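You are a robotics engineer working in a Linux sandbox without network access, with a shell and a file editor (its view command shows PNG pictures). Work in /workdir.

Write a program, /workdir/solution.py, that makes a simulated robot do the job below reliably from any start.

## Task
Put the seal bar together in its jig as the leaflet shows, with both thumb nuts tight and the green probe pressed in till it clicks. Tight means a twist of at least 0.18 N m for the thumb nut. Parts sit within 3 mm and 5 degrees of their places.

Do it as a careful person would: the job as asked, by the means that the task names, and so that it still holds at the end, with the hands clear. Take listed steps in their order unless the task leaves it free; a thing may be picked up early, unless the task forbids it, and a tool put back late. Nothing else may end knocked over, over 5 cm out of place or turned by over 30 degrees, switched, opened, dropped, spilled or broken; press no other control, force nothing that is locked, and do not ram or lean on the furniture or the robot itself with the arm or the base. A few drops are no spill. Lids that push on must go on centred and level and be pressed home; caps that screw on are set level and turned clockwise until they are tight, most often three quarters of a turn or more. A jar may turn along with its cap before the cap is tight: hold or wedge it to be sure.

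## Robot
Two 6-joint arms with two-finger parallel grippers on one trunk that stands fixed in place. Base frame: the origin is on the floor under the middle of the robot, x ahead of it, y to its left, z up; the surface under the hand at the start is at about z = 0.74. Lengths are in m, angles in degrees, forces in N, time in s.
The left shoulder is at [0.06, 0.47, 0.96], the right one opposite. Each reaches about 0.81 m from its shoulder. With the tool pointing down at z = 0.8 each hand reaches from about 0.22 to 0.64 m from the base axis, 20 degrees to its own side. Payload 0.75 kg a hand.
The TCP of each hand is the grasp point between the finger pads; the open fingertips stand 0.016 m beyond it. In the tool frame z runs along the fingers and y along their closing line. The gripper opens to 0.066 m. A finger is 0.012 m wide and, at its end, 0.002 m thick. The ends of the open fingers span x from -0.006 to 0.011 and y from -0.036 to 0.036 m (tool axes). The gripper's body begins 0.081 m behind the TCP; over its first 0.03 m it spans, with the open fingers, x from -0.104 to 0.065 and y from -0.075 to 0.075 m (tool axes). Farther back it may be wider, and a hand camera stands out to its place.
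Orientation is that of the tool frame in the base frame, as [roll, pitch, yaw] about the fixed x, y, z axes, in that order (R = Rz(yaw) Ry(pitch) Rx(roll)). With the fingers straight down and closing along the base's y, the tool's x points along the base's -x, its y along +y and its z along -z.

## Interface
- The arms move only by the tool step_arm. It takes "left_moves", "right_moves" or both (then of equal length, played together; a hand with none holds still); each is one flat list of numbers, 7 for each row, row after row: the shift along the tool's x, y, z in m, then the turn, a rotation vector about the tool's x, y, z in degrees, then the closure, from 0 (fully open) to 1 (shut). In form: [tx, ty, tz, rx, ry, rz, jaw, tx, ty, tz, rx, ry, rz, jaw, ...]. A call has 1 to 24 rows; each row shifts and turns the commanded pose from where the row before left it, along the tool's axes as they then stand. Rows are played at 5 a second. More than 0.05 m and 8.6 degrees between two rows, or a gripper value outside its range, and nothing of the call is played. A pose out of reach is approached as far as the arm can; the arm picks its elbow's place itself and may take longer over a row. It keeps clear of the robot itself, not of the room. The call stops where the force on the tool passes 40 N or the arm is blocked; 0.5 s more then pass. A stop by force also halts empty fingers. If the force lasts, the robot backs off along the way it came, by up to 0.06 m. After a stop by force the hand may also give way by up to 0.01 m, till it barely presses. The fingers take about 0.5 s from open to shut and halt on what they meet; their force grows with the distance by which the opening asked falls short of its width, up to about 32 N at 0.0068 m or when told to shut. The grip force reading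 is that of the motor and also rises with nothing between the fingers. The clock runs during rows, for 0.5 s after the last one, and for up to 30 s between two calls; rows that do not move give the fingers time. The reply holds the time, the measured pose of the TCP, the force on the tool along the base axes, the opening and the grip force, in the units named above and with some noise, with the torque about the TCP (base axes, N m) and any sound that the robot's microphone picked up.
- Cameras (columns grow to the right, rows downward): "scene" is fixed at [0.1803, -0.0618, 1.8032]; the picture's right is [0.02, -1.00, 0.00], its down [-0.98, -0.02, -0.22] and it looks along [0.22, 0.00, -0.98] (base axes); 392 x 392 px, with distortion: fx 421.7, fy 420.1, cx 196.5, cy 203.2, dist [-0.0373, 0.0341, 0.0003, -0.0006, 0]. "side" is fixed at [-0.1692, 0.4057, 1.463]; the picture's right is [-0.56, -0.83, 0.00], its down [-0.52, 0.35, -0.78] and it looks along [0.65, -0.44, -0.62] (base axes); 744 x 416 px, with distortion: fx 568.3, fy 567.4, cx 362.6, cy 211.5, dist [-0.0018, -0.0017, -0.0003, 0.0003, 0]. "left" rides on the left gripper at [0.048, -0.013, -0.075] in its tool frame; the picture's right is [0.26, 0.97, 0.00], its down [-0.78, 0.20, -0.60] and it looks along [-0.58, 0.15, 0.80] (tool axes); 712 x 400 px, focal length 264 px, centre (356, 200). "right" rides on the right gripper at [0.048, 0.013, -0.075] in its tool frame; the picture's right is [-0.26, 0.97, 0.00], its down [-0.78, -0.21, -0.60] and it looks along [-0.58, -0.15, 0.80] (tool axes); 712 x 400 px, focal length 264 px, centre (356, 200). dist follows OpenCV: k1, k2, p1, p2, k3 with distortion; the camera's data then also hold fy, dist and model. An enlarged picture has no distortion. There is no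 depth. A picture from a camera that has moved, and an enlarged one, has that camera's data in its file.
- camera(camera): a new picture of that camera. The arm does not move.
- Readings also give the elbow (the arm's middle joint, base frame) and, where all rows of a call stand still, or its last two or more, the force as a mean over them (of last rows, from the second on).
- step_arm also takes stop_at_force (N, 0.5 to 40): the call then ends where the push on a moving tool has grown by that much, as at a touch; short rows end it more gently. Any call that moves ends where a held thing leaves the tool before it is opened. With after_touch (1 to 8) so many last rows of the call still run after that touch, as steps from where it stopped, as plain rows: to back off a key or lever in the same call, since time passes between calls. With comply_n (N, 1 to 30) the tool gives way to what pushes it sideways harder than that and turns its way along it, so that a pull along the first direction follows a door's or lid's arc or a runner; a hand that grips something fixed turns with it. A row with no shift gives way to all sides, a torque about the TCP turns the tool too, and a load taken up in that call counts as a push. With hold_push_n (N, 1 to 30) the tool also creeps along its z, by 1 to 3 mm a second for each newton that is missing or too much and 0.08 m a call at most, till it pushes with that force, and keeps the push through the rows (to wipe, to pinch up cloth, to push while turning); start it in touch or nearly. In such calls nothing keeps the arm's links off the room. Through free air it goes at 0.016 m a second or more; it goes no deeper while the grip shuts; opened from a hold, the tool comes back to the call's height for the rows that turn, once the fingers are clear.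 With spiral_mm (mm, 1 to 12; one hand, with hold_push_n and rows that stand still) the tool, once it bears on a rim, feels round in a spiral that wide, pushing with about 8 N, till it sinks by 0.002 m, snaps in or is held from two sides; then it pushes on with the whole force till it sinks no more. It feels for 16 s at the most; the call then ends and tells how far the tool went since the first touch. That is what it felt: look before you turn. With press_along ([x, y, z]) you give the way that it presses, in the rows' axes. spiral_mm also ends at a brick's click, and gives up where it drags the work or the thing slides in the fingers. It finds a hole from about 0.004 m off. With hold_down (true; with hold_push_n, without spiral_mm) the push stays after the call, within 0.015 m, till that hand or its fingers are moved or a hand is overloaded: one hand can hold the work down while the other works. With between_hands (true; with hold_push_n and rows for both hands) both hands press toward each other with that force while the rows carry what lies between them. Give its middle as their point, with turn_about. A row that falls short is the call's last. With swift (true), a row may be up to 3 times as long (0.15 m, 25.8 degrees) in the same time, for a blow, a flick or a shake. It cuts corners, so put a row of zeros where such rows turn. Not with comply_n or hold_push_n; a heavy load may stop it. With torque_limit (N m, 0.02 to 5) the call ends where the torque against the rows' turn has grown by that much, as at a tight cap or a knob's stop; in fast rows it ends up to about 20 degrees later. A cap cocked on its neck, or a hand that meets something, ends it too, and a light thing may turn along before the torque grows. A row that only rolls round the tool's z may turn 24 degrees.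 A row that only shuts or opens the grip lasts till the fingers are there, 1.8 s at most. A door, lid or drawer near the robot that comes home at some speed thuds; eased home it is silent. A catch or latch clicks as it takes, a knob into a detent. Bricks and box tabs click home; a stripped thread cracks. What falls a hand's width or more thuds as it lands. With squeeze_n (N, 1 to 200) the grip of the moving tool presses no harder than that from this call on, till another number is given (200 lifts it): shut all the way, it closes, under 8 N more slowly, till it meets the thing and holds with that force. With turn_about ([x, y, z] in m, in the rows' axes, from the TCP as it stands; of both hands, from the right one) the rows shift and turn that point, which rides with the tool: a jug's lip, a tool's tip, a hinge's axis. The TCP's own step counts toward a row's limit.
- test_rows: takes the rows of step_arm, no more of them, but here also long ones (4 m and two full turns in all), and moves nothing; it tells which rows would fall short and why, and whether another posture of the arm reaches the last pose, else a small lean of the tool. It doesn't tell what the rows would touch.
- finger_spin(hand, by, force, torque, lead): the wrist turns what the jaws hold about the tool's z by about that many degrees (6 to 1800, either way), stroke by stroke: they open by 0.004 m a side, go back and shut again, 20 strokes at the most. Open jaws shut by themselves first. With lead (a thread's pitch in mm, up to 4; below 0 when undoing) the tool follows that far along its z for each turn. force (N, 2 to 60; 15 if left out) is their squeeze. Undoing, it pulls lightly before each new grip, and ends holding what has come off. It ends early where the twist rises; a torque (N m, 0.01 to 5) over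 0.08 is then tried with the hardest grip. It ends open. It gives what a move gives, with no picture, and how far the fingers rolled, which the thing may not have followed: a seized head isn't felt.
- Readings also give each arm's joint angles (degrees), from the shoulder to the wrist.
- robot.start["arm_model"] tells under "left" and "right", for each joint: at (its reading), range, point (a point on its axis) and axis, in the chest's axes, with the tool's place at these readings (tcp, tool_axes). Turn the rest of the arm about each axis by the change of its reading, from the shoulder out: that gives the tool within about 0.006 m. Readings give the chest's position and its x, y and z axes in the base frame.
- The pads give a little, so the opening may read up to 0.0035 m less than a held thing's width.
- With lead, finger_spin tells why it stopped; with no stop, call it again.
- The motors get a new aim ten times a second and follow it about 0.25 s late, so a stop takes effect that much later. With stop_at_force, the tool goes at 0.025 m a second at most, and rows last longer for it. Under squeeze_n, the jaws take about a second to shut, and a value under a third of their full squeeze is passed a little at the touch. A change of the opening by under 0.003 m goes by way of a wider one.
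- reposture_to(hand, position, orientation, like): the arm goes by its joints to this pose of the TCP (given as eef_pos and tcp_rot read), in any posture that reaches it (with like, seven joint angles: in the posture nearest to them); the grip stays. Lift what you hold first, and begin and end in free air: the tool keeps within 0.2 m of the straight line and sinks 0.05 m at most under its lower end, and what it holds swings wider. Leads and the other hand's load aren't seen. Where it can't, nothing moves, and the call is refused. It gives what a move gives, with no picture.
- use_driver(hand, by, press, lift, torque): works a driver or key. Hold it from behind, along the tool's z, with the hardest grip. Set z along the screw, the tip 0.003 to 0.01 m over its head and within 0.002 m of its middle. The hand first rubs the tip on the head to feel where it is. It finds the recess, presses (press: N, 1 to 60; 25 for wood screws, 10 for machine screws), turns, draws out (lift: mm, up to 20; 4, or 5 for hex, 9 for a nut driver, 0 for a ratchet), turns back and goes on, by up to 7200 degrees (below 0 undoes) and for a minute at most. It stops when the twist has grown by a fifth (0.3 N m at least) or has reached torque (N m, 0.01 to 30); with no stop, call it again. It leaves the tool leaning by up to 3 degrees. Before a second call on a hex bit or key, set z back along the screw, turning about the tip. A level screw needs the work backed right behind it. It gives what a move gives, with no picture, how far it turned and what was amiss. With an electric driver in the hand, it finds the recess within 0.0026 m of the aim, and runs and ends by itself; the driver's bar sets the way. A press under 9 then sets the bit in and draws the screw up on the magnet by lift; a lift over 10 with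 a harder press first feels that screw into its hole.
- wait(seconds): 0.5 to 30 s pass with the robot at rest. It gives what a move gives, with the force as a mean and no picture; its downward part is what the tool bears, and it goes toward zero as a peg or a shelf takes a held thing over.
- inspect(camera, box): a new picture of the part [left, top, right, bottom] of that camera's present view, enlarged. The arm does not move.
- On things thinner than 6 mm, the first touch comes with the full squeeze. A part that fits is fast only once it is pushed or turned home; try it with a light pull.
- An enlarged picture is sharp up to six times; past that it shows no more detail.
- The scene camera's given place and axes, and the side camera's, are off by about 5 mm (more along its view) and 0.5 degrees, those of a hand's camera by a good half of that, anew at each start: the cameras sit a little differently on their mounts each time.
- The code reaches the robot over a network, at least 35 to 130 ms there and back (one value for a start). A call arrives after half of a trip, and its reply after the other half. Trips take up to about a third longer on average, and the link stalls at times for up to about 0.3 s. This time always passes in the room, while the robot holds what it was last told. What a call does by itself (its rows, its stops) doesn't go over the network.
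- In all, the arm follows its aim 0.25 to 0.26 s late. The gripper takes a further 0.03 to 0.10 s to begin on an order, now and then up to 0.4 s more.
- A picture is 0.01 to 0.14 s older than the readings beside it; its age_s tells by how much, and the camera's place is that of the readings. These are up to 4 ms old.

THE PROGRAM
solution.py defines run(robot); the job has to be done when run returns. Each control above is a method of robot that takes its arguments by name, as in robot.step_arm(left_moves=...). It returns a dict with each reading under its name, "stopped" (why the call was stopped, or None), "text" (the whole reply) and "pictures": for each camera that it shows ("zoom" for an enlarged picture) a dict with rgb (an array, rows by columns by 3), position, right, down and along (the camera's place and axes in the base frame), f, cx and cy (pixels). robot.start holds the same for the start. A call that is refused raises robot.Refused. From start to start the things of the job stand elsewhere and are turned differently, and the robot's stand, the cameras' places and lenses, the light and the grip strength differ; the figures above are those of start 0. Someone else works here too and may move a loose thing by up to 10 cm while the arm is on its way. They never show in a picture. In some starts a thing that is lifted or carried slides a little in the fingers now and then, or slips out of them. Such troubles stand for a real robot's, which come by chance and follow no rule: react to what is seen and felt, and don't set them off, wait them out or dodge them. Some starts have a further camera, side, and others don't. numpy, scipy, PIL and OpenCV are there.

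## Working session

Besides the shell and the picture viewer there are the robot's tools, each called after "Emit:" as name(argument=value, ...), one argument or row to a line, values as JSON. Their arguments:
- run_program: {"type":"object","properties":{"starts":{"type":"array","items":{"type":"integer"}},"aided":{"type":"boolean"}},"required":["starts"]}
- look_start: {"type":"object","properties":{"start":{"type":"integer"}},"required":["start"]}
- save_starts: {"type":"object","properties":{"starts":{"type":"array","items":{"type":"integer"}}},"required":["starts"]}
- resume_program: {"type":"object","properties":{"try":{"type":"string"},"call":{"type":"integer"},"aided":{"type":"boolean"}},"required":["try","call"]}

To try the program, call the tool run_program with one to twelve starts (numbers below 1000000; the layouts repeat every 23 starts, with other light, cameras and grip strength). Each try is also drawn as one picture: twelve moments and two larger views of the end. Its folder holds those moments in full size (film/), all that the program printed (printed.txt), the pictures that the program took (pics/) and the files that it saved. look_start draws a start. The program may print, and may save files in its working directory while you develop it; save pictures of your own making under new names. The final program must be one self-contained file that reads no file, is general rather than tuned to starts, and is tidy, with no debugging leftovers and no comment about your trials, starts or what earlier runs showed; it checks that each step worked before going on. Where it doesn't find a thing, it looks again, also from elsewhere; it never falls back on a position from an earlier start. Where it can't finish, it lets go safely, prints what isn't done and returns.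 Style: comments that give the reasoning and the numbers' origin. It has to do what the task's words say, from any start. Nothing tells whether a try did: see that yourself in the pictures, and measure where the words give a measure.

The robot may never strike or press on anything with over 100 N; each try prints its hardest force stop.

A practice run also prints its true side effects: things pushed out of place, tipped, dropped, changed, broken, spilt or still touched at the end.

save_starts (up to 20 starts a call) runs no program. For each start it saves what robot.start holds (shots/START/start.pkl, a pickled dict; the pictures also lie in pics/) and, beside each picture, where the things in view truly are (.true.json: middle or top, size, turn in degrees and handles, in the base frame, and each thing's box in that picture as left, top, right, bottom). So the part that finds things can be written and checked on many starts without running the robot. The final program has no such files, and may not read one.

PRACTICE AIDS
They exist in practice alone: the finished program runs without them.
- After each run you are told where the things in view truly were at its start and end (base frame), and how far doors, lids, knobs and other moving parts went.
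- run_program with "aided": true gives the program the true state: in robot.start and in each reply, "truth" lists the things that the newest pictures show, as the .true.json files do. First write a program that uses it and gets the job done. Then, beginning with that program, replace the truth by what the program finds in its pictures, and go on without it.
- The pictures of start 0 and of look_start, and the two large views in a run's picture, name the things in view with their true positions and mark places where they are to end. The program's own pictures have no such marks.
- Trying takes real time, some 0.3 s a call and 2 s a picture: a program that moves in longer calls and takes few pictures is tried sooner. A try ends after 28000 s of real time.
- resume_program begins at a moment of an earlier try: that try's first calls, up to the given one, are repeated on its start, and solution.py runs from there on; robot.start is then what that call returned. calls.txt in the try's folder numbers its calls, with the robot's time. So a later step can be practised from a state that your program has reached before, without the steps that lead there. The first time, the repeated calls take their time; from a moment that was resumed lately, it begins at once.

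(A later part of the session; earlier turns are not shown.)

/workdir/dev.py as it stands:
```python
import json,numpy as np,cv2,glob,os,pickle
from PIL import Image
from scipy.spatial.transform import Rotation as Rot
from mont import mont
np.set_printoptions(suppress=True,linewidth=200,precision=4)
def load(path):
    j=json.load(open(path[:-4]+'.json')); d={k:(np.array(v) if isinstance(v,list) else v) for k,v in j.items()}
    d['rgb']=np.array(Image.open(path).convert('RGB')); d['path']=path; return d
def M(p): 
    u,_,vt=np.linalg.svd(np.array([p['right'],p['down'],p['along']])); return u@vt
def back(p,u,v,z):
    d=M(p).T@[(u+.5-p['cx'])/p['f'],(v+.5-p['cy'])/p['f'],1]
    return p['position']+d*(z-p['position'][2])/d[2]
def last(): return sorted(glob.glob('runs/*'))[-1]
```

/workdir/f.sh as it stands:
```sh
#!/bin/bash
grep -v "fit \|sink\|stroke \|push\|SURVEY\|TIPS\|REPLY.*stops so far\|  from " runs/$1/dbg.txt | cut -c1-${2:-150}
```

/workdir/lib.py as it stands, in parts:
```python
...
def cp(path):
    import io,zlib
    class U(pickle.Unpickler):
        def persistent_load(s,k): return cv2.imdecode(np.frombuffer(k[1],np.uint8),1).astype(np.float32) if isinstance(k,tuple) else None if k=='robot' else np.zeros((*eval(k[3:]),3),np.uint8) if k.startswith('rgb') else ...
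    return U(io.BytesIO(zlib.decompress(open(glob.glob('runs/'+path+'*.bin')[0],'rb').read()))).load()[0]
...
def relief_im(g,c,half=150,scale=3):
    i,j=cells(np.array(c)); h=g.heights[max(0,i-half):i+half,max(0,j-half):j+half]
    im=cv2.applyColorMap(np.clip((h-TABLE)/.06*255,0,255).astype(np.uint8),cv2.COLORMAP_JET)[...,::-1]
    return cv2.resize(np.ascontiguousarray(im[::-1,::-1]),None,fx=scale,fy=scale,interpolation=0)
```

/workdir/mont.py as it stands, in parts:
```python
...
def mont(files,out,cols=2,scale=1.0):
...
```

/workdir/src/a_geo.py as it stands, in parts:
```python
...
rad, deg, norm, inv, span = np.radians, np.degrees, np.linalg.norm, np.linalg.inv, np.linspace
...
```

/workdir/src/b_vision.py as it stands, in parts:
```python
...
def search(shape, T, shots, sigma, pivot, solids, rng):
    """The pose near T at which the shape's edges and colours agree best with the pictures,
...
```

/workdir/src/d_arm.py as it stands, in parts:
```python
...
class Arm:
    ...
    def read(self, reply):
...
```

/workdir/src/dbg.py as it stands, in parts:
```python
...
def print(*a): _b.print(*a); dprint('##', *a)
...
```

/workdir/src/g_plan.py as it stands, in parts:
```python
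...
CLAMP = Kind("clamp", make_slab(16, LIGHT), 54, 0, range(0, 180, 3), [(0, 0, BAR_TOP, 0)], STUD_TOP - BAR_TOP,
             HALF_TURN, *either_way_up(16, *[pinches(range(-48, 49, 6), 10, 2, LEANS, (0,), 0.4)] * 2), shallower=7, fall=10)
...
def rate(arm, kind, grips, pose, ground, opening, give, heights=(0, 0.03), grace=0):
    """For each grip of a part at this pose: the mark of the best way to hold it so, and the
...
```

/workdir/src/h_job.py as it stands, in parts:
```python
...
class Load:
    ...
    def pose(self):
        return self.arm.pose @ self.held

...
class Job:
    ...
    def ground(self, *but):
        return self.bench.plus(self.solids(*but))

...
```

```bash
cd /workdir; cat > q1.py <<'E'
import glob,re,sys
for f in sorted(glob.glob('runs/02[2-9]_start*/dbg.txt')+glob.glob('runs/03*_start*/dbg.txt')):
    L=open(f).read().split('\n')
    for i,l in enumerate(L):
        if l.startswith('MOVE '+sys.argv[1]):
            j=i+1
            while j<len(L) and not L[j].startswith(('MOVE','SEATED','##')): j+=1
            blk=L[i:j+1]
            nums=re.findall(r'-?\d+\.?\d*(?:e-?\d+)?',l.split('] [')[-1])
            held=[x for x in blk if 'held' in x]
            k=[n for n,x in enumerate(blk) if 'held' in x]
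            sw=re.search(r'\] \[(.*?)\] sd',blk[k[0]+1]).group(1) if k and 'sd' in blk[k[0]+1] else ''
            overs=[re.findall(r'-?\d+\.\d*',x)[3] for x in blk if x.startswith('   over')]
            print(f[5:16].ljust(12),' '.join(l.split()[2:5])[:18].ljust(18),'y %5.0f'%(float(nums[1])*1e3),'swiv',sw.ljust(16),'over',overs,'caught',sum('CAUGHT' in x for x in blk),L[j][:50])
E
python3 q1.py clamp
```

```text
022_start0/  left 28 direct     y     7 swiv -0.4  0.2  0.4   over ['-0.', '-0.1'] caught 0 SEATED clamp [-0.3  0.6 -0.2 -0.4 -0.6 -0.5] 0.82
022_start10  left 36 direct     y     4 swiv  0.1  0.2 -0.    over ['-0.2', '0.4'] caught 5 SEATED clamp [-0.6  0.4 -0.   0.  -0.2  0.2] 0.81
022_start11  left 32 direct     y     6 swiv 0.6 0.2 0.3      over ['-0.2', '-0.1'] caught 0 SEATED clamp [-0.3 -0.  -0.3 -0.  -0.2  0.1] 0.74
022_start19  left 37 [0.49      y    -0 swiv 0.  0.1 0.1      over [] caught 0 MOVE clamp left 31 direct [ -4.  41. 102. -60.  50
022_start19  left 31 direct     y     6 swiv  0.5 -0.3  0.6   over ['0.3', '-0.2'] caught 1 SEATED clamp [ 0.7 -0.  -0.2 -0.1 -0.5 -0.3] 0.8
022_start3/  right 37 direct    y     2 swiv  0.  -0.2  0.    over ['0.1', '-0.2'] caught 1 SEATED clamp [-0.6  0.1  0.1 -0.  -0.6  0.1] 0.82
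022_start6/  left 19 direct     y   -13 swiv -0.3 -0.  -0.5   over ['0.1', '-0.2'] caught 0 SEATED clamp [ 0.5 -1.  -0.4 -0.1 -1.1 -0.3] 0.7
023_start10  left 36 direct     y    -4 swiv  0.3 -0.2 -0.1   over ['-0.2', '-0.2'] caught 0 ## While fitting the clamp: a move is out of reach
023_start10  left 36 direct     y     4 swiv -0.1  0.4 -0.    over ['-0.9', '-0.2'] caught 0 SEATED clamp [ 0.1  0.6 -0.2 -0.1 -0.2 -0.2] 0.83
023_start11  left 33 direct     y     6 swiv 0.5 0.2 0.3      over ['-0.3', '0.1'] caught 0 SEATED clamp [ 0.4  0.2 -0.5  0.  -0.2  0.3] 0.75
023_start12  left 35 direct     y     4 swiv -0.1  0.1  0.1   over ['-0.5', '-0.1'] caught 0 SEATED clamp [-0.1  0.4 -0.5 -0.2 -0.3 -0.2] 0.82
023_start4/  left 24 direct     y    -7 swiv -0.5  0.1  0.1   over ['-1.2', '-0.'] caught 0 ## While fitting the clamp: a move is out of reach
023_start4/  left 27 direct     y     7 swiv -0.4  0.   0.4   over ['0.2', '0.'] caught 1 SEATED clamp [ 0.5  0.6 -0.1 -0.2 -0.6 -0.2] 0.73
023_start7/  left 33 [          y    -2 swiv                  over [] caught 0 MOVE clamp right 34 direct [40. 40. 99. 54. 33. 78
023_start7/  right 34 direct    y    -5 swiv                  over ['0.', '0.', '0.4', '-0.1'] caught 18 ## While fitting the clamp: stopped in row 3 (righ
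023_start9/  left 27 direct     y    -7 swiv                  over ['0.1', '0.2'] caught 0 ## While fitting the clamp: a move is out of reach
023_start9/  right 35 direct    y    -5 swiv                  over ['0.3', '-0.2'] caught 1 SEATED clamp [-0.2  0.2 -0.2 -0.1 -0.7 -0.1] 0.79
024_start0/  left 27 direct     y     7 swiv 0.1 0.2 0.1      over ['-0.5', '-0.1'] caught 1 SEATED clamp [ 0.1  0.3  0.2 -0.2  0.4  0. ] 0.72
024_start1/  left 13 direct     y    30 swiv  0.   1.4 -0.5   over [] caught 0 ## While fitting the clamp: it cannot be set down 
024_start1/  left 17 direct     y    31 swiv                  over [] caught 0 ## While fitting the clamp: stopped in row 7 (left
024_start1/  left 17 direct     y    25 swiv 0.2 0.1 0.1      over ['-0.6', '-0.1'] caught 0 SEATED clamp [-0.3  0.2 -0.2 -0.3 -0.6 -0.3] 0.75
024_start19  left 16 direct     y    28 swiv  0.  -0.3  0.1   over ['0.', '-0.1'] caught 0 SEATED clamp [ 0.  -0.6 -0.1 -0.2 -0.   0.1] 0.83
024_start5/  right 16 direct    y    25 swiv  0.2 -0.7 -0.    over ['-0.4', '0.3'] caught 0 SEATED clamp [ 0.6  0.5 -0.8 -0.  -0.6  0.3] 0.72
024_start7/  left 37 [0.37      y    -1 swiv -0.1  0.2  0.1   over [] caught 0 MOVE clamp right 34 direct [48. 49. 81. 41. 35. 99
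024_start7/  right 34 direct    y    -5 swiv -0.  -0.2 -0.1   over ['0.5', '-0.1'] caught 0 SEATED clamp [-1.  -0.1  0.4 -0.  -0.3  0.1] 0.8
024_start8/  left 8 direct      y    41 swiv 0.3 0.  0.2      over ['-0.3', '0.3'] caught 0 SEATED clamp [-0.4  0.2 -0.1 -0.1 -0.2 -0.2] 0.75
025_start25  left 37 direct     y    -1 swiv -0.1 -0.1  0.1   over ['0.2', '-0.2'] caught 0 SEATED clamp [-0.   0.6 -0.4 -0.1 -0.3  0. ] 0.86
025_start26  right 37 direct    y     2 swiv                  over [] caught 0 ## While fitting the clamp: it is no longer where 
025_start26  left 35 direct     y    -6 swiv  0.1 -0.1  0.1   over ['0.5', '-0.1'] caught 0 SEATED clamp [ 0.3  0.4 -0.3 -0.4 -0.7 -0. ] 0.8
025_start29  left 30 direct     y    -1 swiv -0.3  0.2  0.1   over ['-0.5', '0.'] caught 0 SEATED clamp [ 0.2 -0.7 -0.4 -0.2 -0.5  0.1] 0.88
025_start30  left 37 [0.37      y     0 swiv 0.  0.1 0.1      over [] caught 0 MOVE clamp right 32 direct [ 54.  60.  61.  44.  3
025_start30  right 32 direct    y    -6 swiv  0.   0.1 -0.3   over [] caught 0 ## While fitting the clamp: stopped in row 16 (rig
025_start30  right 25 direct    y     6 swiv -0.3 -0.3  0.3   over [] caught 0 ## While fitting the clamp: stopped in row 12 (rig
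025_start30  right 30 direct    y    -0 swiv  0.1 -0.7  0.    over ['0.1', '-0.4'] caught 0 SEATED clamp [-0.  -0.6  5.7  0.  -0.7  0. ] 0.91
025_start30  right 35 direct    y    -5 swiv -0.4 -0.3 -0.1   over ['-0.5', '0.1'] caught 3 SEATED clamp [ 0.3 -0.7  5.4  0.  -0.7  0.1] 0.89
025_start30  right 36 direct    y    -7 swiv -0.1 -0.   0.3   over ['-0.5', '-0.2'] caught 0 SEATED clamp [-0.1 -0.8  5.1 -0.1 -0.5  0.1] 0.9
025_start30  right 37 direct    y    -7 swiv -0.  -0.1  0.1   over ['-0.2', '0.'] caught 0 SEATED clamp [-0.3 -0.3  5.5  0.  -0.2  0.3] 0.9
025_start36  left 33 direct     y     6 swiv  0.6 -0.3  0.6   over ['0.1', '-0.3'] caught 0 SEATED clamp [-0.2  0.6 -0.4 -0.  -0.1  0.1] 0.75
025_start37  left 34 direct     y    -4 swiv 0.2 0.2 0.1      over ['-0.4', '-0.2'] caught 0 SEATED clamp [-0.3  0.3 -0.1 -0.2 -0.4 -0.3] 0.82
025_start38  left 34 direct     y    -4 swiv 0.  0.1 0.1      over ['-0.2', '0.1'] caught 1 SEATED clamp [-0.5  0.6 -0.2 -0.1  0.   0.1] 0.76
025_start39  left 38 direct     y     1 swiv  0.1 -0.1  0.    over ['-0.2', '0.'] caught 1 SEATED clamp [-0.1  0.5 -0.5  0.  -0.1  0.3] 0.86
025_start40  left 28 direct     y    -7 swiv -0.4 -0.1  0.5   over ['0.', '0.1'] caught 5 SEATED clamp [ 1.   0.9 -0.5  0.2 -0.3  0. ] 0.86
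025_start41  left 36 direct     y     4 swiv -0.   0.1  0.2   over ['-0.6', '0.7'] caught 1 SEATED clamp [ 0.7  0.5 -0.4 -0.2 -0.4 -0.2] 0.82
027_start30  left 33 [0.4       y    10 swiv -0.2  0.6 -0.1   over [] caught 0 MOVE clamp left 22 turn [-29.  44.  85. -32.  55. 
027_start30  left 22 turn       y   -70 swiv                  over [] caught 0 MOVE clamp left 38 [0.4  0.05 0.74] [ -58.   55.  
027_start30  left 38 [0.4       y    -1 swiv  0.2  0.4 -0.    over [] caught 0 MOVE clamp left 21 turn [ -49.   52.   70.  -25.  
027_start30  left 21 turn       y   -62 swiv                  over [] caught 0 MOVE clamp left 22 turn [ -48.   49.   73.   -8.  
027_start30  left 22 turn       y   -65 swiv                  over [] caught 0 ## While fitting: stopped in row 4 (left hand): th
027_start30  left 28 direct     y     6 swiv 0.2 0.1 0.2      over ['-0.', '-0.3'] caught 0 SEATED clamp [ 0.2  0.3 -0.1 -0.3 -0.1 -0.2] 0.86
028_start30  left 32 [          y    11 swiv 0.1 0.3 0.       over [] caught 0 MOVE clamp right 34 direct [32. 42. 94. 85. 49. 49
028_start30  right 34 direct    y     5 swiv -0.2  0.1 -0.3   over ['-0.5', '0.5'] caught 0 SEATED clamp [-0.9 -0.7  0.1 -0.1 -0.5 -0.1] 0.82
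029_start20  right 37 direct    y     2 swiv -0.2  0.4  0.    over ['0.2', '0.2', '0.6', '-0.4'] caught 12 SEATED clamp [-1.  -0.6 -0.   0.3  0.1  0.3] 0.74
029_start21  left 23 direct     y   -24 swiv 0.1 0.  0.1      over ['0.8', '-0.2'] caught 0 SEATED clamp [ 0.5 -0.5 -0.2 -0.1 -0.3 -0.1] 0.77
029_start22  right 6 direct     y    55 swiv -0.5  4.7  0.2   over ['-6.8', '-4.4', '-5.', '-4.2'] caught 5 ## While fitting the clamp: stopped in row 2 (righ
029_start48  left 37 direct     y    -1 swiv -0.2 -0.   0.1   over ['-0.4', '-0.'] caught 5 SEATED clamp [ 0.   0.8 -0.4  0.1 -0.3  0.2] 0.82
029_start49  right 37 direct    y     2 swiv                  over [] caught 0 ## While fitting the clamp: it is no longer where 
029_start49  left 35 direct     y    -6 swiv -0.1 -0.3  0.    over [] caught 0 ## While fitting the clamp: stopped in row 11 (lef
029_start49  right 38 direct    y     4 swiv -0.  -0.4 -0.    over ['0.1', '0.'] caught 3 SEATED clamp [ 0.7 -0.8 -0.3  0.1 -0.5  0.3] 0.88
029_start50  left 25 direct     y    -6 swiv 0.1 0.4 0.1      over ['0.3', '0.4'] caught 0 SEATED clamp [-0.1 -0.5 -0.2 -0.1 -0.4 -0. ] 0.79
029_start55  left 27 direct     y     7 swiv -0.4  0.   0.    over ['-0.6', '-0.'] caught 0 SEATED clamp [ 0.2 -0.2  0.1 -0.1  0.3 -0. ] 0.89
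029_start58  left 35 direct     y     4 swiv -0.   0.4 -0.1   over ['-0.6', '-0.2'] caught 1 SEATED clamp [ 0.4  0.1 -0.5 -0.2 -0.5  0.1] 0.79
029_start61  left 34 direct     y    -4 swiv 0.2 0.6 0.1      over ['0.', '-0.'] caught 0 SEATED clamp [ 0.2 -0.6 -0.1 -0.  -0.8 -0.2] 0.81
```

```bash
cd /workdir; python3 q1.py plate | cut -c1-170
```

```text
022_start10  left 34 direct     y     7 swiv 0.4 0.3 0.1      over ['-0.6', '0.2'] caught 0 SEATED plate [-0.1 -0.7 -0.2 -0.  -0.2 -0.4] 0.79
022_start11  left 31 direct     y     8 swiv 0.1 0.1 0.       over ['0.4', '-0.'] caught 0 SEATED plate [-0.6  0.4 -0.1 -0.  -0.3  0. ] 0.7
022_start19  right 35 [0.43     y     7 swiv  0.4 -0.3 -0.1   over [] caught 0 MOVE plate left 31 direct [-36.  45.  93. -68.  35
022_start19  left 31 direct     y     8 swiv 0.3 0.2 0.3      over ['0.4', '0.1'] caught 0 SEATED plate [ 0.6 -0.2 -0.7 -0.2 -0.8  0.2] 0.66
022_start3/  right 36 direct    y    -3 swiv  0.1  0.1 -0.    over ['0.', '-0.1'] caught 1 SEATED plate [-0.6 -0.5 -0.2  0.1 -0.5  0.1] 0.77
022_start6/  left 35 direct     y    -6 swiv -0.3  0.  -0.1   over ['-0.1', '0.1'] caught 0 SEATED plate [ 0.2 -0.9 -0.5  0.1 -0.9  0. ] 0.68
023_start10  left 34 direct     y     7 swiv  0.  -0.3  0.    over ['-0.4', '0.'] caught 1 SEATED plate [ 0.   0.6 -0.4 -0.2 -0.4 -0.2] 0.92
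023_start11  left 32 direct     y     8 swiv  0.4 -0.2  0.3   over ['0.3', '0.'] caught 0 SEATED plate [ 0.2 -0.2 -0.5  0.1 -0.7  0. ] 0.89
023_start12  right 13 direct    y   -50 swiv -0.2 -0.2  0.9   over ['-0.3', '0.4'] caught 2 SEATED plate [-0.5  0.6 -0.3 -0.1 -0.4  0. ] 0.79
023_start4/  right 31 direct    y    -6 swiv  0.5 -0.1  0.1   over ['0.', '-0.'] caught 4 SEATED plate [-0.5  0.3 -0.2  0.  -0.2 -0. ] 0.84
023_start9/  right 31 direct    y     7 swiv                  over ['-0.2', '-0.'] caught 0 ## While fitting the plate: a move is out of reach
023_start9/  right 35 direct    y    -7 swiv                  over ['-0.2', '-0.2'] caught 0 SEATED plate [-0.4 -0.2 -0.2  0.1 -0.6  0.1] 0.79
024_start0/  right 31 direct    y    -7 swiv 0.2 0.1 0.1      over ['-0.6', '-0.'] caught 0 SEATED plate [ 0.1  0.3 -0.4  0.3 -0.9  0.5] 0.82
024_start1/  right 17 direct    y    58 swiv -0.7 -0.2 -0.5   over [] caught 0 ## While fitting the plate: it cannot be set down 
024_start1/  left 19 direct     y   -32 swiv -0.9 -0.  -0.6   over ['0.2', '0.'] caught 3 SEATED plate [ 0.2 -0.3 -0.3 -0.1 -0.7  0.2] 0.76
024_start19  right 35 [0.43     y     7 swiv 0.1 0.  0.1      over [] caught 0 ## While fitting the plate: stopped in row 3 (righ
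024_start19  left 31 direct     y     8 swiv -0.   0.2  0.2   over ['0.5', '-0.2'] caught 3 SEATED plate [ 0.1  0.3 -0.3 -0.1 -0.7  0.4] 0.7
024_start5/  right 24 direct    y     9 swiv -0.1  0.  -0.8   over ['0.2', '-0.1'] caught 0 SEATED plate [-0.9 -0.5  0.   0.  -0.1 -0. ] 0.7
024_start7/  right 33 direct    y    -7 swiv 0.1 0.1 0.1      over [] caught 0 ## While fitting the plate: stopped in row 11 (rig
024_start7/  right 35 direct    y     7 swiv -0.1 -0.2  0.    over ['-0.1', '0.2'] caught 9 SEATED plate [-0.  -0.2 -0.1  0.1 -0.5  0.1] 0.78
024_start8/  left 12 direct     y    59 swiv 0.5 0.5 0.       over ['-0.3', '-0.3'] caught 0 SEATED plate [-0.2  0.7 -0.4 -0.1 -0.3 -0.2] 0.91
025_start25  left 33 direct     y    -7 swiv -0.1  0.2  0.2   over ['0.2', '0.2'] caught 0 SEATED plate [-0.2  0.3 -0.3 -0.  -0.5 -0. ] 0.9
025_start26  right 37 direct    y    -2 swiv -0.1  0.2 -0.1   over ['0.1', '-0.3'] caught 0 SEATED plate [-0.6 -0.8 -0.3  0.1 -0.1  0.1] 0.86
025_start29  left 35 direct     y    -6 swiv -0.5  0.1 -0.1   over ['0.1', '0.2'] caught 0 SEATED plate [-0.  -0.4 -0.4 -0.2 -0.4 -0.3] 0.85
025_start36  right 32 direct    y    -8 swiv -0.2  0.1  0.1   over ['-0.3', '0.2'] caught 0 SEATED plate [-0.5 -0.1 -0.2  0.1 -0.   0. ] 0.8
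025_start37  left 33 direct     y     8 swiv 0.5 0.  0.5      over ['0.6', '0.2'] caught 0 SEATED plate [ 0.4 -0.4 -0.3 -0.1 -0.5  0. ] 0.74
025_start38  left 34 direct     y     6 swiv -0.5  0.2 -0.2   over [] caught 0 ## While fitting the plate: the right hand has met
025_start38  left 35 direct     y     7 swiv -0.7 -0.1 -0.4   over ['0.2', '-0.1'] caught 0 SEATED plate [-0.1  0.3 -0.2 -0.1 -0.2  0.2] 0.79
025_start39  right 28 direct    y     9 swiv  0.2 -0.1  0.3   over ['-0.2', '-0.1'] caught 4 SEATED plate [ 0.4  0.   0.2  0.1 -0.3  0.1] 0.75
025_start40  right 34 direct    y     6 swiv 0.2 0.2 0.1      over [] caught 0 ## While fitting the plate: stopped in row 9 (righ
025_start40  right 34 direct    y    -4 swiv  0.  -0.   0.1   over ['-0.3', '0.2'] caught 0 SEATED plate [ 0.3 -0.7 -0.5 -0.1 -1.   0.1] 0.77
025_start41  left 34 direct     y     7 swiv -0.2 -0.1  0.2   over ['-0.4', '0.2'] caught 0 SEATED plate [ 0.6  0.1 -0.7 -0.2 -1.  -0.1] 0.84
029_start20  right 16 direct    y    18 swiv 0.1 0.1 0.2      over ['-0.4', '-0.1'] caught 6 SEATED plate [-0.6  0.5 -0.1  0.2 -0.2  0.2] 0.81
029_start21  right 32 direct    y    -7 swiv                  over [] caught 0 ## While fitting the plate: stopped in row 7 (righ
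029_start21  right 34 direct    y   -14 swiv  0.3 -0.1  0.2   over [] caught 0 ## While fitting the plate: stopped in row 17 (rig
029_start21  right 31 direct    y     8 swiv -0.1  0.6  0.2   over ['-0.4', '-0.4'] caught 0 SEATED plate [-0.2  0.1  6.   4.5 -0.1  0.6] 0.87
029_start21  right 37 direct    y     7 swiv -0.9 -0.1 -0.1   over ['-0.2', '-0.1'] caught 0 SEATED plate [-0.7 -0.5 -0.1  0.2 -0.4  0.5] 0.82
029_start48  left 33 direct     y    -7 swiv -0.5  0.1 -0.3   over ['0.1', '-0.'] caught 0 SEATED plate [ 0.5 -0.5 -0.3 -0.  -0.5  0.1] 0.78
029_start49  right 37 direct    y    -3 swiv  0.2 -0.  -0.    over ['0.4', '0.2'] caught 3 SEATED plate [-0.3 -1.  -0.5  0.2 -0.1  0.4] 0.95
029_start50  right 32 direct    y    -5 swiv -0.6  0.3 -0.1   over ['0.', '0.2'] caught 0 SEATED plate [ 0.1  0.8 -0.4  0.  -1.2  0.3] 0.55
029_start55  right 32 direct    y    -7 swiv -0.1  0.  -0.1   over ['0.3', '-0.1'] caught 7 SEATED plate [-0.4 -0.4 -0.4 -0.2 -0.4 -0.4] 0.73
029_start58  right 14 direct    y   -50 swiv -0.7 -2.7  0.    over ['-0.6', '-0.1'] caught 0 SEATED plate [-0.3 -0.7 -0.2 -0.1 -0.6 -0.4] 0.81
029_start61  left 35 direct     y     6 swiv 0.4 0.1 0.2      over ['-0.3', '0.2'] caught 2 SEATED plate [-0.8  0.3 -0.2 -0.   0.   0. ] 0.76
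```

```bash
cd /workdir; ./f.sh 029_start52 170 | sed -n '/left5/,$p' | head -8; grep SURVEY runs/029_start52/dbg.txt | cut -c1-250 | head -5;  grep SURVEY runs/025_start29/dbg.txt | cut -c1-250 | head -4; grep "MOVE clamp" runs/025_start29/dbg.txt; ls runs/029_start52/*.bin | head -8
cat > q2.py <<'E'
from lib import *
np.set_printoptions(suppress=True,precision=3,linewidth=200)
j=cp('029_start52/cp_trouble')
p=[p for p in j.loose if p.kind is CLAMP][0]
print(p.pose, j.bar[:3,3])
g=j.ground(p)
mont([relief_im(g,p.pose[:3,3])],'v/a.png',1,1)
for arm in j.arms:
    for op in (.066,.060):
        m,t=rate(arm,CLAMP,CLAMP.grips,p.pose,g,op,CLAMP.shallower)
        print(arm.name,op,np.isfinite(m).sum(),m.max())
E
python3 q2.py
```

```text
CHECKPOINT left5 226 clock 331.0
## While fitting the clamp: no hand can take it
CHECKPOINT trouble 240 clock 346.5
## While fitting the clamp: no hand can take it
CHECKPOINT trouble 251 clock 346.5
EXAMINED clamp 0.74 407 [255.7618 100.5315 748.6503] [-0.06  1.    0.  ] [-0. -0.  1.]
## While fitting the clamp: no hand can take it
CHECKPOINT trouble 268 clock 390.3
SURVEY [('heater', [-6.0, 276.0, 20.0]), ('heater', [48.0, 276.0, 20.0]), ('clamp', [-165.0, 48.0, -0.0]), ('plate', [-110.0, -172.0, 7.0]), ('nut', [106.0, 55.0, 0.0]), ('nut', [18.0, -227.0, 0.0]), ('probe', [-13.0, -317.0, 9.0])]
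SURVEY [('heater', [-6.0, 276.0, 20.0]), ('heater', [48.0, 276.0, 20.0]), ('clamp', [-165.0, 48.0, -0.0]), ('plate', [-110.0, -172.0, 7.0]), ('nut', [18.0, -227.0, 0.0]), ('nut', [106.0, 55.0, 0.0]), ('probe', [-13.0, -317.0, 9.0])]
SURVEY [('heater', [-6.0, 276.0, 20.0]), ('heater', [48.0, 276.0, 20.0]), ('clamp', [-165.0, 48.0, -0.0]), ('plate', [-110.0, -172.0, 7.0]), ('nut', [106.0, 55.0, 0.0]), ('nut', [18.0, -227.0, 0.0]), ('probe', [-13.0, -317.0, 9.0])]
SURVEY [('heater', [-6.0, 276.0, 20.0]), ('clamp', [-165.0, 48.0, -0.0]), ('plate', [-110.0, -172.0, 7.0]), ('nut', [18.0, -227.0, 0.0]), ('nut', [106.0, 55.0, 0.0]), ('probe', [-13.0, -317.0, 9.0])]
SURVEY [('clamp', [-165.0, 48.0, -0.0]), ('plate', [-110.0, -172.0, 7.0]), ('nut', [18.0, -227.0, 0.0]), ('nut', [106.0, 55.0, 0.0]), ('probe', [-13.0, -317.0, 9.0])]
SURVEY [('heater', [-8.0, 277.0, 20.0]), ('heater', [46.0, 277.0, 20.0]), ('clamp', [-166.0, 47.0, -0.0]), ('plate', [-109.0, -172.0, 6.0]), ('nut', [20.0, -227.0, 0.0]), ('nut', [105.0, 56.0, 0.0]), ('probe', [-11.0, -316.0, 9.0])]
SURVEY [('heater', [-8.0, 277.0, 20.0]), ('heater', [46.0, 277.0, 20.0]), ('clamp', [-166.0, 47.0, -0.0]), ('plate', [-109.0, -172.0, 6.0]), ('nut', [20.0, -227.0, 0.0]), ('nut', [105.0, 56.0, 0.0]), ('probe', [-11.0, -316.0, 9.0])]
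SURVEY [('heater', [-8.0, 277.0, 20.0]), ('heater', [46.0, 277.0, 20.0]), ('clamp', [-166.0, 47.0, -0.0]), ('plate', [-109.0, -172.0, 6.0]), ('nut', [20.0, -227.0, 0.0]), ('nut', [105.0, 56.0, 0.0]), ('probe', [-11.0, -316.0, 9.0])]
SURVEY [('heater', [-8.0, 277.0, 20.0]), ('clamp', [-166.0, 47.0, -0.0]), ('plate', [-109.0, -172.0, 6.0]), ('nut', [20.0, -227.0, 0.0]), ('nut', [105.0, 56.0, 0.0]), ('probe', [-11.0, -316.0, 9.0])]
MOVE clamp left 30 direct [-64.  37.  98.   7.  52.  20.] [-0.     -0.0012  0.0185  1.    ]
runs/029_start52/cp_heater_over_111.bin
runs/029_start52/cp_heater_over_191.bin
runs/029_start52/cp_left5_226.bin
runs/029_start52/cp_left6_142.bin
runs/029_start52/cp_left7_72.bin
runs/029_start52/cp_trouble_240.bin
runs/029_start52/cp_trouble_251.bin
runs/029_start52/cp_trouble_268.bin
[[ 0.998 -0.061 -0.001  0.255]
 [ 0.061  0.998  0.001  0.101]
 [ 0.001 -0.001  1.     0.74 ]
 [ 0.     0.     0.     1.   ]] [0.421 0.053 0.74 ]
left 0.066 0 -inf
left 0.06 0 -inf
right 0.066 0 -inf
right 0.06 0 -inf
```

View /workdir/v/a.png

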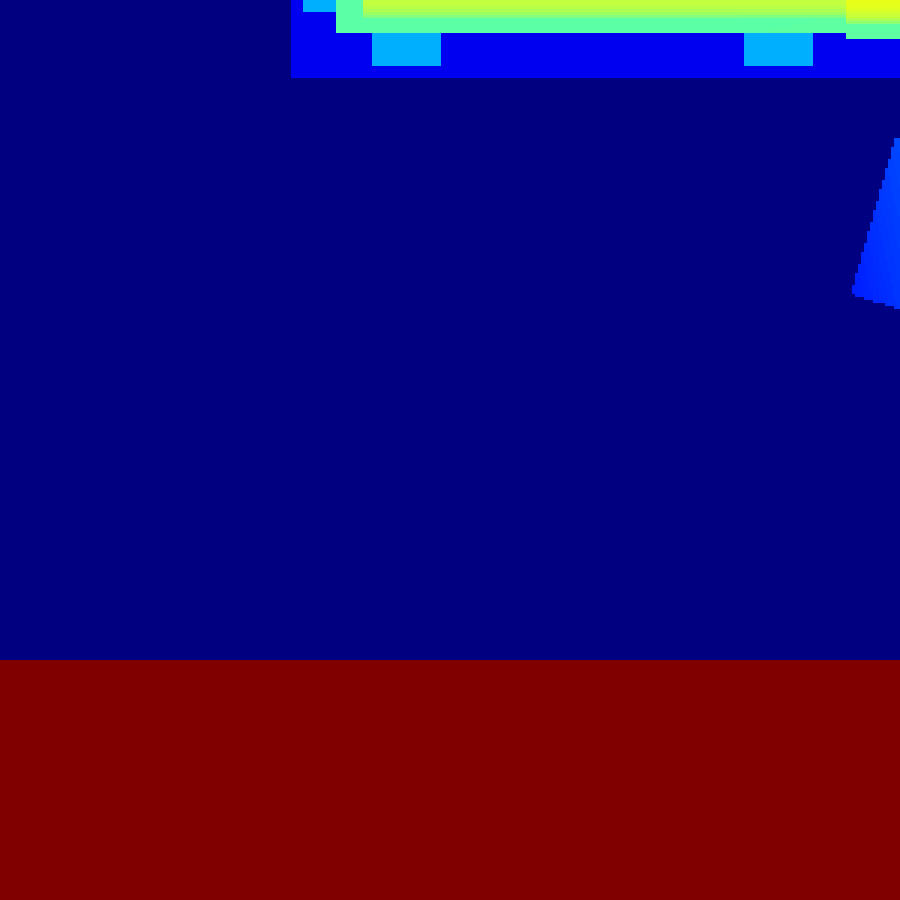

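```bash
cd /workdir; python3 - <<'E'
import json,glob
rows={}
for s in range(20):
    f=glob.glob(f'shots/{s}/pics/*scene*.true.json')
    d=json.load(open(f[0]))
    if s==0: print(str(d)[:600])
    for t in (d if isinstance(d,list) else d.get('things',d)):
        n=t['name']; p=t.get('middle') or t.get('top')
        rows.setdefault(n,[]).append((round(p[0],3),round(p[1],3),round(t.get('turn',0)) if not isinstance(t.get('turn'),list) else t.get('turn'),s))
for n,r in rows.items(): print(n,sorted(r)[:5])
E
```

```text
{'time_s': 0.0, 'things': [{'name': 'cartridge heater', 'centre': [0.519, 0.24, 0.76], 'size': [0.182, 0.017, 0.017], 'yaw': -90.0, 'tilt': 11, 'foot_top_z': [0.75, 0.77], 'box': [51, 159, 121, 165]}, {'name': 'cartridge heater', 'centre': [0.573, 0.24, 0.76], 'size': [0.182, 0.017, 0.017], 'yaw': -90.0, 'tilt': 11, 'foot_top_z': [0.75, 0.77], 'box': [52, 138, 122, 146]}, {'name': 'heater clamp', 'centre': [0.365, 0.161, 0.748], 'size': [0.16, 0.054, 0.016], 'yaw': 90.0, 'tilt': 0, 'foot_top_z': [0.74, 0.756], 'box': [80, 210, 146, 233]}, {'name': 'insulating plate', 'centre': [0.452, -0.414, Traceback (most recent call last):
  File "<stdin>", line 9, in <module>
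TypeError: 'NoneType' object is not subscriptable
```

```bash
cd /workdir; python3 - <<'E'
import json,glob
rows={}
for s in range(20):
    f=glob.glob(f'shots/{s}/pics/*scene*.true.json')
    d=json.load(open(f[0]))
    for t in d['things']:
        n=t['name']; p=t.get('centre') or t.get('top')
        rows.setdefault(n,[]).append((round(p[0],3),round(p[1],3),t.get('yaw'),s))
for n,r in rows.items(): print(n,sorted(r)[:5])
E
```

```text
cartridge heater [(0.419, 0.34, -90.0, 6), (0.469, 0.24, -90.0, 3), (0.469, 0.34, -90.0, 16), (0.469, 0.39, -90.0, 2), (0.473, 0.34, -90.0, 6)]
heater clamp [(0.26, 0.112, 94.0, 6), (0.296, 0.067, -101.0, 3), (0.319, 0.432, 112.0, 2), (0.35, 0.162, -80.0, 4), (0.358, 0.142, 75.0, 18)]
insulating plate [(0.315, -0.107, 74.0, 6), (0.32, -0.145, -87.0, 13), (0.33, -0.113, -112.0, 2), (0.356, -0.207, 172.0, 3), (0.368, -0.104, 88.0, 11)]
thumb nut [(0.323, 0.05, -147.0, 13), (0.324, -0.352, -103.0, 14), (0.342, -0.115, 10.0, 19), (0.352, 0.171, -125.0, 2), (0.355, -0.15, 122.0, 0)]
temperature probe [(0.343, 0.01, 105.0, 2), (0.379, -0.191, 56.0, 4), (0.395, -0.261, 117.0, 6), (0.402, -0.018, 74.0, 12), (0.425, -0.094, 78.0, 13)]
seal bar [(0.425, 0.05, -90.0, 6), (0.475, -0.05, -90.0, 3), (0.475, 0.05, -90.0, 16), (0.475, 0.1, -90.0, 2), (0.525, -0.05, -90.0, 0)]
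leaflet [(0.707, 0.022, -83.0, 2), (0.733, -0.024, -86.0, 14), (0.739, -0.058, -80.0, 3), (0.754, 0.082, -101.0, 16), (0.797, -0.038, -92.0, 19)]
small rusk box [(0.39, -1.042, -88.0, 10), (0.392, -0.956, -93.0, 10), (0.44, -0.992, -88.0, 15), (0.442, -0.906, -93.0, 15), (0.474, -0.956, -89.0, 10)]
parts bin [(0.775, 0.51, -87.0, 16)]
```

```bash
cd /workdir; cat > q3.py <<'E'
import glob,re,sys,numpy as np
out={}
for f in sorted(glob.glob('runs/02[4-9]_start*/dbg.txt')+glob.glob('runs/03*_start*/dbg.txt')):
    L=open(f).read().split('\n')
    for i,l in enumerate(L):
        if l.startswith('SURVEY'):
            j=i+1
            while j<len(L) and L[j].startswith('   fit') and "'scene'" not in L[j] and 'BAR' not in L[j]:
                m=re.search(r'fit (\w+) .*\] (\d+) ([\d.]+) moved \[(.*?)\] \[(.*?)\]',L[j])
                d=np.array(m.group(4).split(),float); r=np.array(m.group(5).split(),float)
                out.setdefault(m.group(1),[]).append((float(m.group(3)),np.linalg.norm(d[:2]).round(),abs(r).max().round(),f[5:16],L[j+1][:14]))
                j+=1
for k,v in out.items():
    s=np.array([x[0] for x in v]); print(k,len(v),'share pct',np.percentile(s,[0,5,10,25,50]).round(2))
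    for x in v:
        if x[0]<.6 or x[1]>7: print('    ',*x)
E
python3 q3.py
```

```text
NUT 52 share pct [0.   0.45 0.75 0.8  0.84]
     0.0 0.0 0.0 024_start8/ ## While fitti
     0.0 0.0 0.0 029_start48 ## While fitti
     0.1 5.0 0.0 029_start55 ## While fitti
HEATER 62 share pct [0.54 0.6  0.65 0.68 0.75]
     0.59 2.0 0.0 025_start40 MOVE heater le
     0.57 0.0 0.0 029_start50 MOVE heater le
     0.54 1.0 0.0 029_start58 MOVE heater le
CLAMP 189 share pct [0.08 0.13 0.18 0.26 0.35]
     0.43 12.0 1.0 025_start39 ## While fitti
     0.28 3.0 2.0 026_start30    fit CLAMP [
     0.35 6.0 1.0 026_start30    fit CLAMP [
     0.38 3.0 4.0 026_start30    fit CLAMP [
     0.38 3.0 2.0 026_start30    fit CLAMP [
     0.35 11.0 2.0 026_start30    fit CLAMP [
     0.37 6.0 4.0 026_start30    fit CLAMP [
     0.31 2.0 4.0 026_start30    fit CLAMP [
     0.36 4.0 0.0 026_start30    fit CLAMP [
     0.34 4.0 3.0 026_start30    fit CLAMP [
     0.43 8.0 1.0 026_start30    fit CLAMP [
     0.45 5.0 4.0 026_start30    fit CLAMP [
     0.31 2.0 3.0 026_start30    fit CLAMP [
     0.26 6.0 3.0 026_start30    fit CLAMP [
     0.46 2.0 0.0 026_start30    fit CLAMP [
     0.46 2.0 3.0 026_start30    fit CLAMP [
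     0.31 3.0 3.0 026_start30    fit CLAMP [
     0.32 5.0 3.0 026_start30    fit CLAMP [
     0.09 2.0 0.0 026_start30    fit CLAMP [
     0.26 8.0 2.0 026_start30    fit CLAMP [
     0.26 5.0 4.0 026_start30    fit CLAMP [
     0.2 2.0 0.0 026_start30    fit CLAMP [
     0.13 1.0 1.0 026_start30    fit CLAMP [
     0.12 6.0 4.0 026_start30    fit CLAMP [
     0.23 4.0 1.0 026_start30    fit CLAMP [
     0.26 7.0 5.0 026_start30    fit CLAMP [
     0.08 1.0 0.0 026_start30    fit CLAMP [
     0.33 9.0 4.0 026_start30    fit CLAMP [
     0.33 11.0 1.0 026_start30    fit CLAMP [
     0.23 2.0 1.0 026_start30    fit CLAMP [
     0.18 2.0 4.0 026_start30    fit CLAMP [
     0.16 4.0 2.0 026_start30    fit CLAMP [
     0.18 2.0 1.0 026_start30    fit CLAMP [
     0.14 2.0 5.0 026_start30    fit CLAMP [
     0.3 6.0 6.0 026_start30 ## While fitti
     0.27 2.0 3.0 026_start30    fit CLAMP [
     0.26 11.0 6.0 026_start30    fit CLAMP [
     0.38 3.0 1.0 026_start30    fit CLAMP [
     0.47 5.0 4.0 026_start30    fit CLAMP [
     0.5 1.0 2.0 026_start30 ## While fitti
     0.28 3.0 3.0 026_start30    fit CLAMP [
     0.38 4.0 2.0 026_start30    fit CLAMP [
     0.35 5.0 4.0 026_start30    fit CLAMP [
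     0.4 6.0 1.0 026_start30    fit CLAMP [
     0.39 5.0 4.0 026_start30    fit CLAMP [
     0.31 4.0 2.0 026_start30    fit CLAMP [
     0.35 6.0 0.0 026_start30    fit CLAMP [
     0.35 4.0 3.0 026_start30    fit CLAMP [
     0.36 5.0 0.0 026_start30    fit CLAMP [
     0.4 8.0 1.0 026_start30    fit CLAMP [
     0.4 5.0 4.0 026_start30    fit CLAMP [
     0.28 4.0 3.0 026_start30    fit CLAMP [
     0.42 3.0 0.0 026_start30    fit CLAMP [
     0.47 3.0 3.0 026_start30    fit CLAMP [
     0.29 7.0 0.0 026_start30    fit CLAMP [
     0.32 4.0 0.0 026_start30    fit CLAMP [
     0.31 2.0 3.0 026_start30    fit CLAMP [
     0.28 11.0 1.0 026_start30    fit CLAMP [
     0.28 4.0 2.0 026_start30    fit CLAMP [
     0.18 3.0 3.0 026_start30    fit CLAMP [
     0.21 3.0 0.0 026_start30    fit CLAMP [
     0.13 5.0 4.0 026_start30    fit CLAMP [
     0.12 5.0 0.0 026_start30    fit CLAMP [
     0.18 6.0 11.0 026_start30    fit CLAMP [
     0.36 8.0 4.0 026_start30    fit CLAMP [
     0.32 3.0 1.0 026_start30    fit CLAMP [
     0.25 3.0 1.0 026_start30    fit CLAMP [
     0.16 3.0 4.0 026_start30    fit CLAMP [
     0.15 6.0 4.0 026_start30    fit CLAMP [
     0.17 7.0 3.0 026_start30    fit CLAMP [
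     0.25 6.0 4.0 026_start30    fit CLAMP [
     0.17 5.0 2.0 026_start30 ## While fitti
     0.28 2.0 3.0 026_start30    fit CLAMP [
     0.26 12.0 9.0 026_start30    fit CLAMP [
     0.11 3.0 7.0 026_start30    fit CLAMP [
     0.38 5.0 2.0 026_start30    fit CLAMP [
     0.33 5.0 4.0 026_start30    fit CLAMP [
     0.4 6.0 4.0 026_start30    fit CLAMP [
     0.39 1.0 2.0 026_start30    fit CLAMP [
     0.33 3.0 1.0 026_start30    fit CLAMP [
     0.34 6.0 0.0 026_start30    fit CLAMP [
     0.36 5.0 0.0 026_start30    fit CLAMP [
     0.36 4.0 3.0 026_start30    fit CLAMP [
     0.4 7.0 1.0 026_start30    fit CLAMP [
     0.44 5.0 4.0 026_start30    fit CLAMP [
     0.26 3.0 1.0 026_start30    fit CLAMP [
     0.46 3.0 0.0 026_start30    fit CLAMP [
     0.47 2.0 3.0 026_start30    fit CLAMP [
     0.32 2.0 3.0 026_start30    fit CLAMP [
     0.3 0.0 0.0 026_start30    fit CLAMP [
     0.3 9.0 3.0 026_start30    fit CLAMP [
     0.29 11.0 1.0 026_start30    fit CLAMP [
     0.27 3.0 4.0 026_start30    fit CLAMP [
     0.13 1.0 0.0 026_start30    fit CLAMP [
     0.19 3.0 0.0 026_start30    fit CLAMP [
     0.11 7.0 4.0 026_start30    fit CLAMP [
     0.38 8.0 4.0 026_start30    fit CLAMP [
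     0.33 10.0 1.0 026_start30    fit CLAMP [
     0.22 4.0 1.0 026_start30    fit CLAMP [
     0.25 5.0 4.0 026_start30    fit CLAMP [
     0.14 4.0 2.0 026_start30    fit CLAMP [
     0.18 0.0 3.0 026_start30    fit CLAMP [
     0.29 11.0 6.0 026_start30    fit CLAMP [
     0.23 9.0 1.0 026_start30 ## While fitti
     0.27 4.0 3.0 026_start30    fit CLAMP [
     0.36 3.0 1.0 026_start30    fit CLAMP [
     0.39 4.0 4.0 026_start30    fit CLAMP [
     0.56 4.0 2.0 026_start30 ## While fitti
     0.28 5.0 3.0 026_start30    fit CLAMP [
     0.36 3.0 1.0 026_start30    fit CLAMP [
     0.37 2.0 4.0 026_start30    fit CLAMP [
     0.5 1.0 5.0 026_start30 ## While fitti
     0.28 2.0 3.0 026_start30    fit CLAMP [
     0.36 2.0 1.0 026_start30    fit CLAMP [
     0.38 6.0 4.0 026_start30    fit CLAMP [
     0.39 5.0 1.0 026_start30    fit CLAMP [
     0.38 5.0 4.0 026_start30    fit CLAMP [
     0.34 4.0 2.0 026_start30    fit CLAMP [
     0.35 4.0 3.0 026_start30    fit CLAMP [
     0.35 5.0 3.0 026_start30    fit CLAMP [
     0.36 5.0 0.0 026_start30    fit CLAMP [
     0.39 8.0 2.0 026_start30    fit CLAMP [
     0.41 6.0 4.0 026_start30    fit CLAMP [
     0.26 5.0 3.0 026_start30    fit CLAMP [
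     0.47 3.0 0.0 026_start30    fit CLAMP [
     0.46 3.0 3.0 026_start30    fit CLAMP [
     0.23 1.0 1.0 026_start30    fit CLAMP [
     0.41 8.0 1.0 026_start30    fit CLAMP [
     0.32 2.0 3.0 026_start30    fit CLAMP [
     0.3 9.0 1.0 026_start30    fit CLAMP [
     0.29 5.0 5.0 026_start30    fit CLAMP [
     0.18 2.0 2.0 026_start30    fit CLAMP [
     0.2 3.0 0.0 026_start30    fit CLAMP [
     0.1 6.0 1.0 026_start30    fit CLAMP [
     0.13 5.0 4.0 026_start30    fit CLAMP [
     0.35 9.0 4.0 026_start30    fit CLAMP [
     0.32 3.0 1.0 026_start30    fit CLAMP [
     0.26 5.0 1.0 026_start30    fit CLAMP [
     0.23 5.0 4.0 026_start30    fit CLAMP [
     0.15 4.0 2.0 026_start30    fit CLAMP [
     0.18 4.0 3.0 026_start30    fit CLAMP [
     0.26 6.0 3.0 026_start30    fit CLAMP [
     0.19 0.0 3.0 026_start30 ## While fitti
PLATE 50 share pct [0.55 0.74 0.93 0.96 0.99]
     0.55 30.0 11.0 029_start50    fit PLATE [
     0.59 28.0 1.0 029_start50    fit PLATE [
PROBE 32 share pct [0.05 0.56 0.66 0.73 0.76]
     0.48 3.0 1.0 024_start0/ MOVE probe rig
     0.05 4.0 2.0 025_start38 ## While fitti
```

```bash
cd /workdir; grep -v "sink\|fit BAR\|fit RACK\|fit STAND\|fit NUT\|fit PROBE" runs/029_start58/dbg.txt | sed -n '/left4/,/left3/p' | cut -c1-190 | head -40; grep -h "^##" runs/02[4-9]_start*/dbg.txt | sed 's/row [0-9]*//; s/(.*hand)//' | cut -c1-100 | sort | uniq -c | sort -rn | head -40
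```

```text
CHECKPOINT left4 405 clock 521.3
   fit PLATE [('scene', 150)] 185 0.96 moved [-2.2 -3.9  0.1] [-0.9 -0.1 -0. ] sd [0.2 0.1 0.5 0.5 1.  0.1]
SURVEY [('plate', [-152.0, -294.0, 4.0]), ('nut', [-117.0, -136.0, 0.0]), ('nut', [-52.0, -362.0, 0.0]), ('probe', [-105.0, -87.0, 9.0])]
## While fitting the plate: a pose is out of reach
CHECKPOINT trouble 417 clock 534.9
   fit PLATE [('scene', 159)] 185 0.96 moved [-2.2 -3.9  0.1] [-0.9 -0.  -0. ] sd [0.2 0.1 0.5 0.5 1.  0.1]
   fit PLATE [('scene', 163)] 185 0.96 moved [-0.1  0.   0.1] [0.3 0.  0. ] sd [0.1 0.2 1.1 0.6 1.  0. ]
   fit PLATE [('scene', 163)] 185 0.96 moved [-0.   0.2  1.5] [-0.4 -0.1  0. ] sd [0.1 0.2 1.1 0.6 1.1 0.1]
SURVEY [('nut', [-117.0, -136.0, 0.0]), ('nut', [-52.0, -362.0, 0.0]), ('probe', [-105.0, -87.0, 9.0]), ('plate', [-152.0, -294.0, 4.0])]
## While fitting the plate: a pose is out of reach
CHECKPOINT trouble 426 clock 534.9
   fit PLATE [('scene', 168)] 185 0.96 moved [-2.2 -3.9  0.1] [-0.9 -0.  -0. ] sd [0.2 0.1 0.5 0.5 1.  0.1]
   fit PLATE [('scene', 172)] 185 0.96 moved [-0.1  0.   0.1] [ 0.3 -0.   0. ] sd [0.1 0.2 1.1 0.6 1.  0. ]
   fit PLATE [('scene', 172)] 184 0.95 moved [-0.   0.2  1.5] [-0.4 -0.1  0. ] sd [0.1 0.2 1.1 0.6 1.1 0.1]
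   fit PLATE [('right', 173), ('scene', 172)] 466 0.86 moved [0.4 1.3 6.3] [ 0.  -0.8  0. ] sd [0.  0.  0.1 0.1 0.1 0. ]
   fit PLATE [('right', 173), ('scene', 172)] 465 0.86 moved [0.3 1.4 6.4] [ 0.4 -0.8  0. ] sd [0.  0.  0.1 0.1 0.1 0. ]
   fit PLATE [('right', 173), ('scene', 172)] 466 0.86 moved [0.5 2.1 9.9] [ 0.4 -0.8  0. ] sd [0.  0.  0.1 0.1 0.1 0. ]
EXAMINED plate 0.86 466 [ 380.2429 -223.9776  755.8573] [-0.41 -0.91  0.  ] [-0.01  0.01  1.  ]
SURVEY [('nut', [-117.0, -136.0, 0.0]), ('nut', [-52.0, -362.0, 0.0]), ('probe', [-105.0, -87.0, 9.0]), ('plate', [-152.0, -293.0, 11.0])]
   fit PLATE [('right', 174)] 123 0.95 moved [ 1.2  0.7 -1.4] [0.8 1.8 0.2] sd [0.1 0.1 0.2 0.4 0.7 0.1]
MOVE plate right 14 direct [ 46.  65.  48. -14. 109. -21.] [ 0.     -0.0504  0.017   1.    ]
   fit PLATE [('right', 175)] 113 0.9 moved [-0.9 -0.  -0.3] [ 0.1  0.1 -0.1] sd [0.1 0.1 0.2 0.3 0.5 0.1]
   at pick [ 0.4 -0.7  1.8  0.1 -0.1  0. ] -3.3
   gap 0.0538 held [26.2634  0.5906 46.3594]
   fit PLATE [('right', 176)] 86 0.87 moved [-0.1  0.   1.9] [-0.7 -2.7  0. ] sd [0.1 0.1 0.1 0.4 0.2 0.4]
   place mark [13.3315] raised 0.0
   fit PLATE [('right', 177)] 95 0.96 moved [-0.1  0.  -0.2] [-0.2 -0.2 -0.2] sd [0.1 0.1 0.1 0.4 0.2 0.4]
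   fit PLATE [('left', 178), ('right', 179), ('scene', 180)] 434 0.89 moved [-0.6 -0.9 -0.1] [-0.1  1.3 -0. ] sd [0.  0.  0.  0.  0.1 0. ]
   over [-2.5 -3.3 29.4 -0.6  1.5 -0.2]
   fit PLATE [('left', 181), ('right', 182), ('scene', 183)] 446 0.9 moved [0.2 0.1 0.2] [-0.1  0.2 -0. ] sd [0.  0.  0.  0.  0.1 0. ]
   over [-3.  -0.7 27.6 -0.1  0.4  0.5]
CHECKPOINT plate_over 472 clock 618.4
   fit PLATE [('left', 184), ('right', 185), ('scene', 186)] 362 0.75 moved [ 0.4  0.6 -0.3] [-0.2 -0.5  0.1] sd [0.  0.  0.  0.  0.1 0.1]
   before release [-0.4 -0.6 -0.  -0.  -0.8 -0.3]
   fit PLATE [('left', 187), ('right', 188), ('scene', 189)] 475 0.81 moved [-0.3 -0.7 -0.2] [-0.1 -0.6 -0.4] sd [0.  0.  0.  0.  0.1 0. ]
SEATED plate [-0.3 -0.7 -0.2 -0.1 -0.6 -0.4] 0.81
CHECKPOINT left3 501 clock 649.4
     22 ## The seal bar is put together.
      9 ## While fitting the probe: the right hand has met something
      8 ## While fitting the clamp: stopped in  : the force on the tool passed its limit at 40 N (the readin
      8 ## While fitting the clamp: no hand can take it
      5 ## While fitting the plate: stopped in  : the held thing left the tool; the commanded pose is now th
      4 ## While taking the hands away: stopped in  : the force on the tool passed its limit at 40 N (the re
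      4 ## While fitting: it is not in view
      4 ## While fitting the clamp: stopped in  : the held thing left the tool; the commanded pose is now th
      4 ## While fitting the clamp: it is not on its seat
      3 ## While fitting: resumed
      3 ## While fitting: no hand can take it
      3 ## While fitting the probe: no hand can take it
      3 ## While fitting the nut: the right hand has met something
      3 ## While fitting the nut: the hands' cameras do not make out the bar
      3 ## While fitting the nut: it is no longer where it was
      3 ## While fitting the heater: it cannot be set down as it is held
      3 ## While fitting the clamp: it is no longer where it was
      3 ## Not fitted: clamp, plate, nut, nut, probe
      2 ## While taking the hands away: the right hand has met something
      2 ## While making room: the hand does not get down to it
      2 ## While fitting the plate: the right hand has met something
      2 ## While fitting the plate: a pose is out of reach
      2 ## While fitting the heater: it is no longer where it was
      2 ## While fitting the heater: it does not go on
      2 ## While fitting the clamp: the right hand has met something
      1 ## While taking the hands away: stopped in  : the held thing left the tool; the commanded pose is no
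      1 ## While making room: the right hand has met something
      1 ## While fitting: stopped in  : the force on the tool passed its limit at 49 N (the readings are fro
      1 ## While fitting the probe: stopped in  : the held thing left the tool; the commanded pose is now th
      1 ## While fitting the probe: it is not on its seat
      1 ## While fitting the probe: it is no longer where it was
      1 ## While fitting the plate: the left hand has met something
      1 ## While fitting the plate: it is not on its seat
      1 ## While fitting the plate: it cannot be set down as it is held
      1 ## While fitting the nut: the left hand has met something
      1 ## While fitting the nut: the fingers missed the nut
      1 ## While fitting the nut: it cannot be set down as it is held
      1 ## While fitting the clamp: it cannot be set down as it is held
      1 ## Not fitted: probe
```

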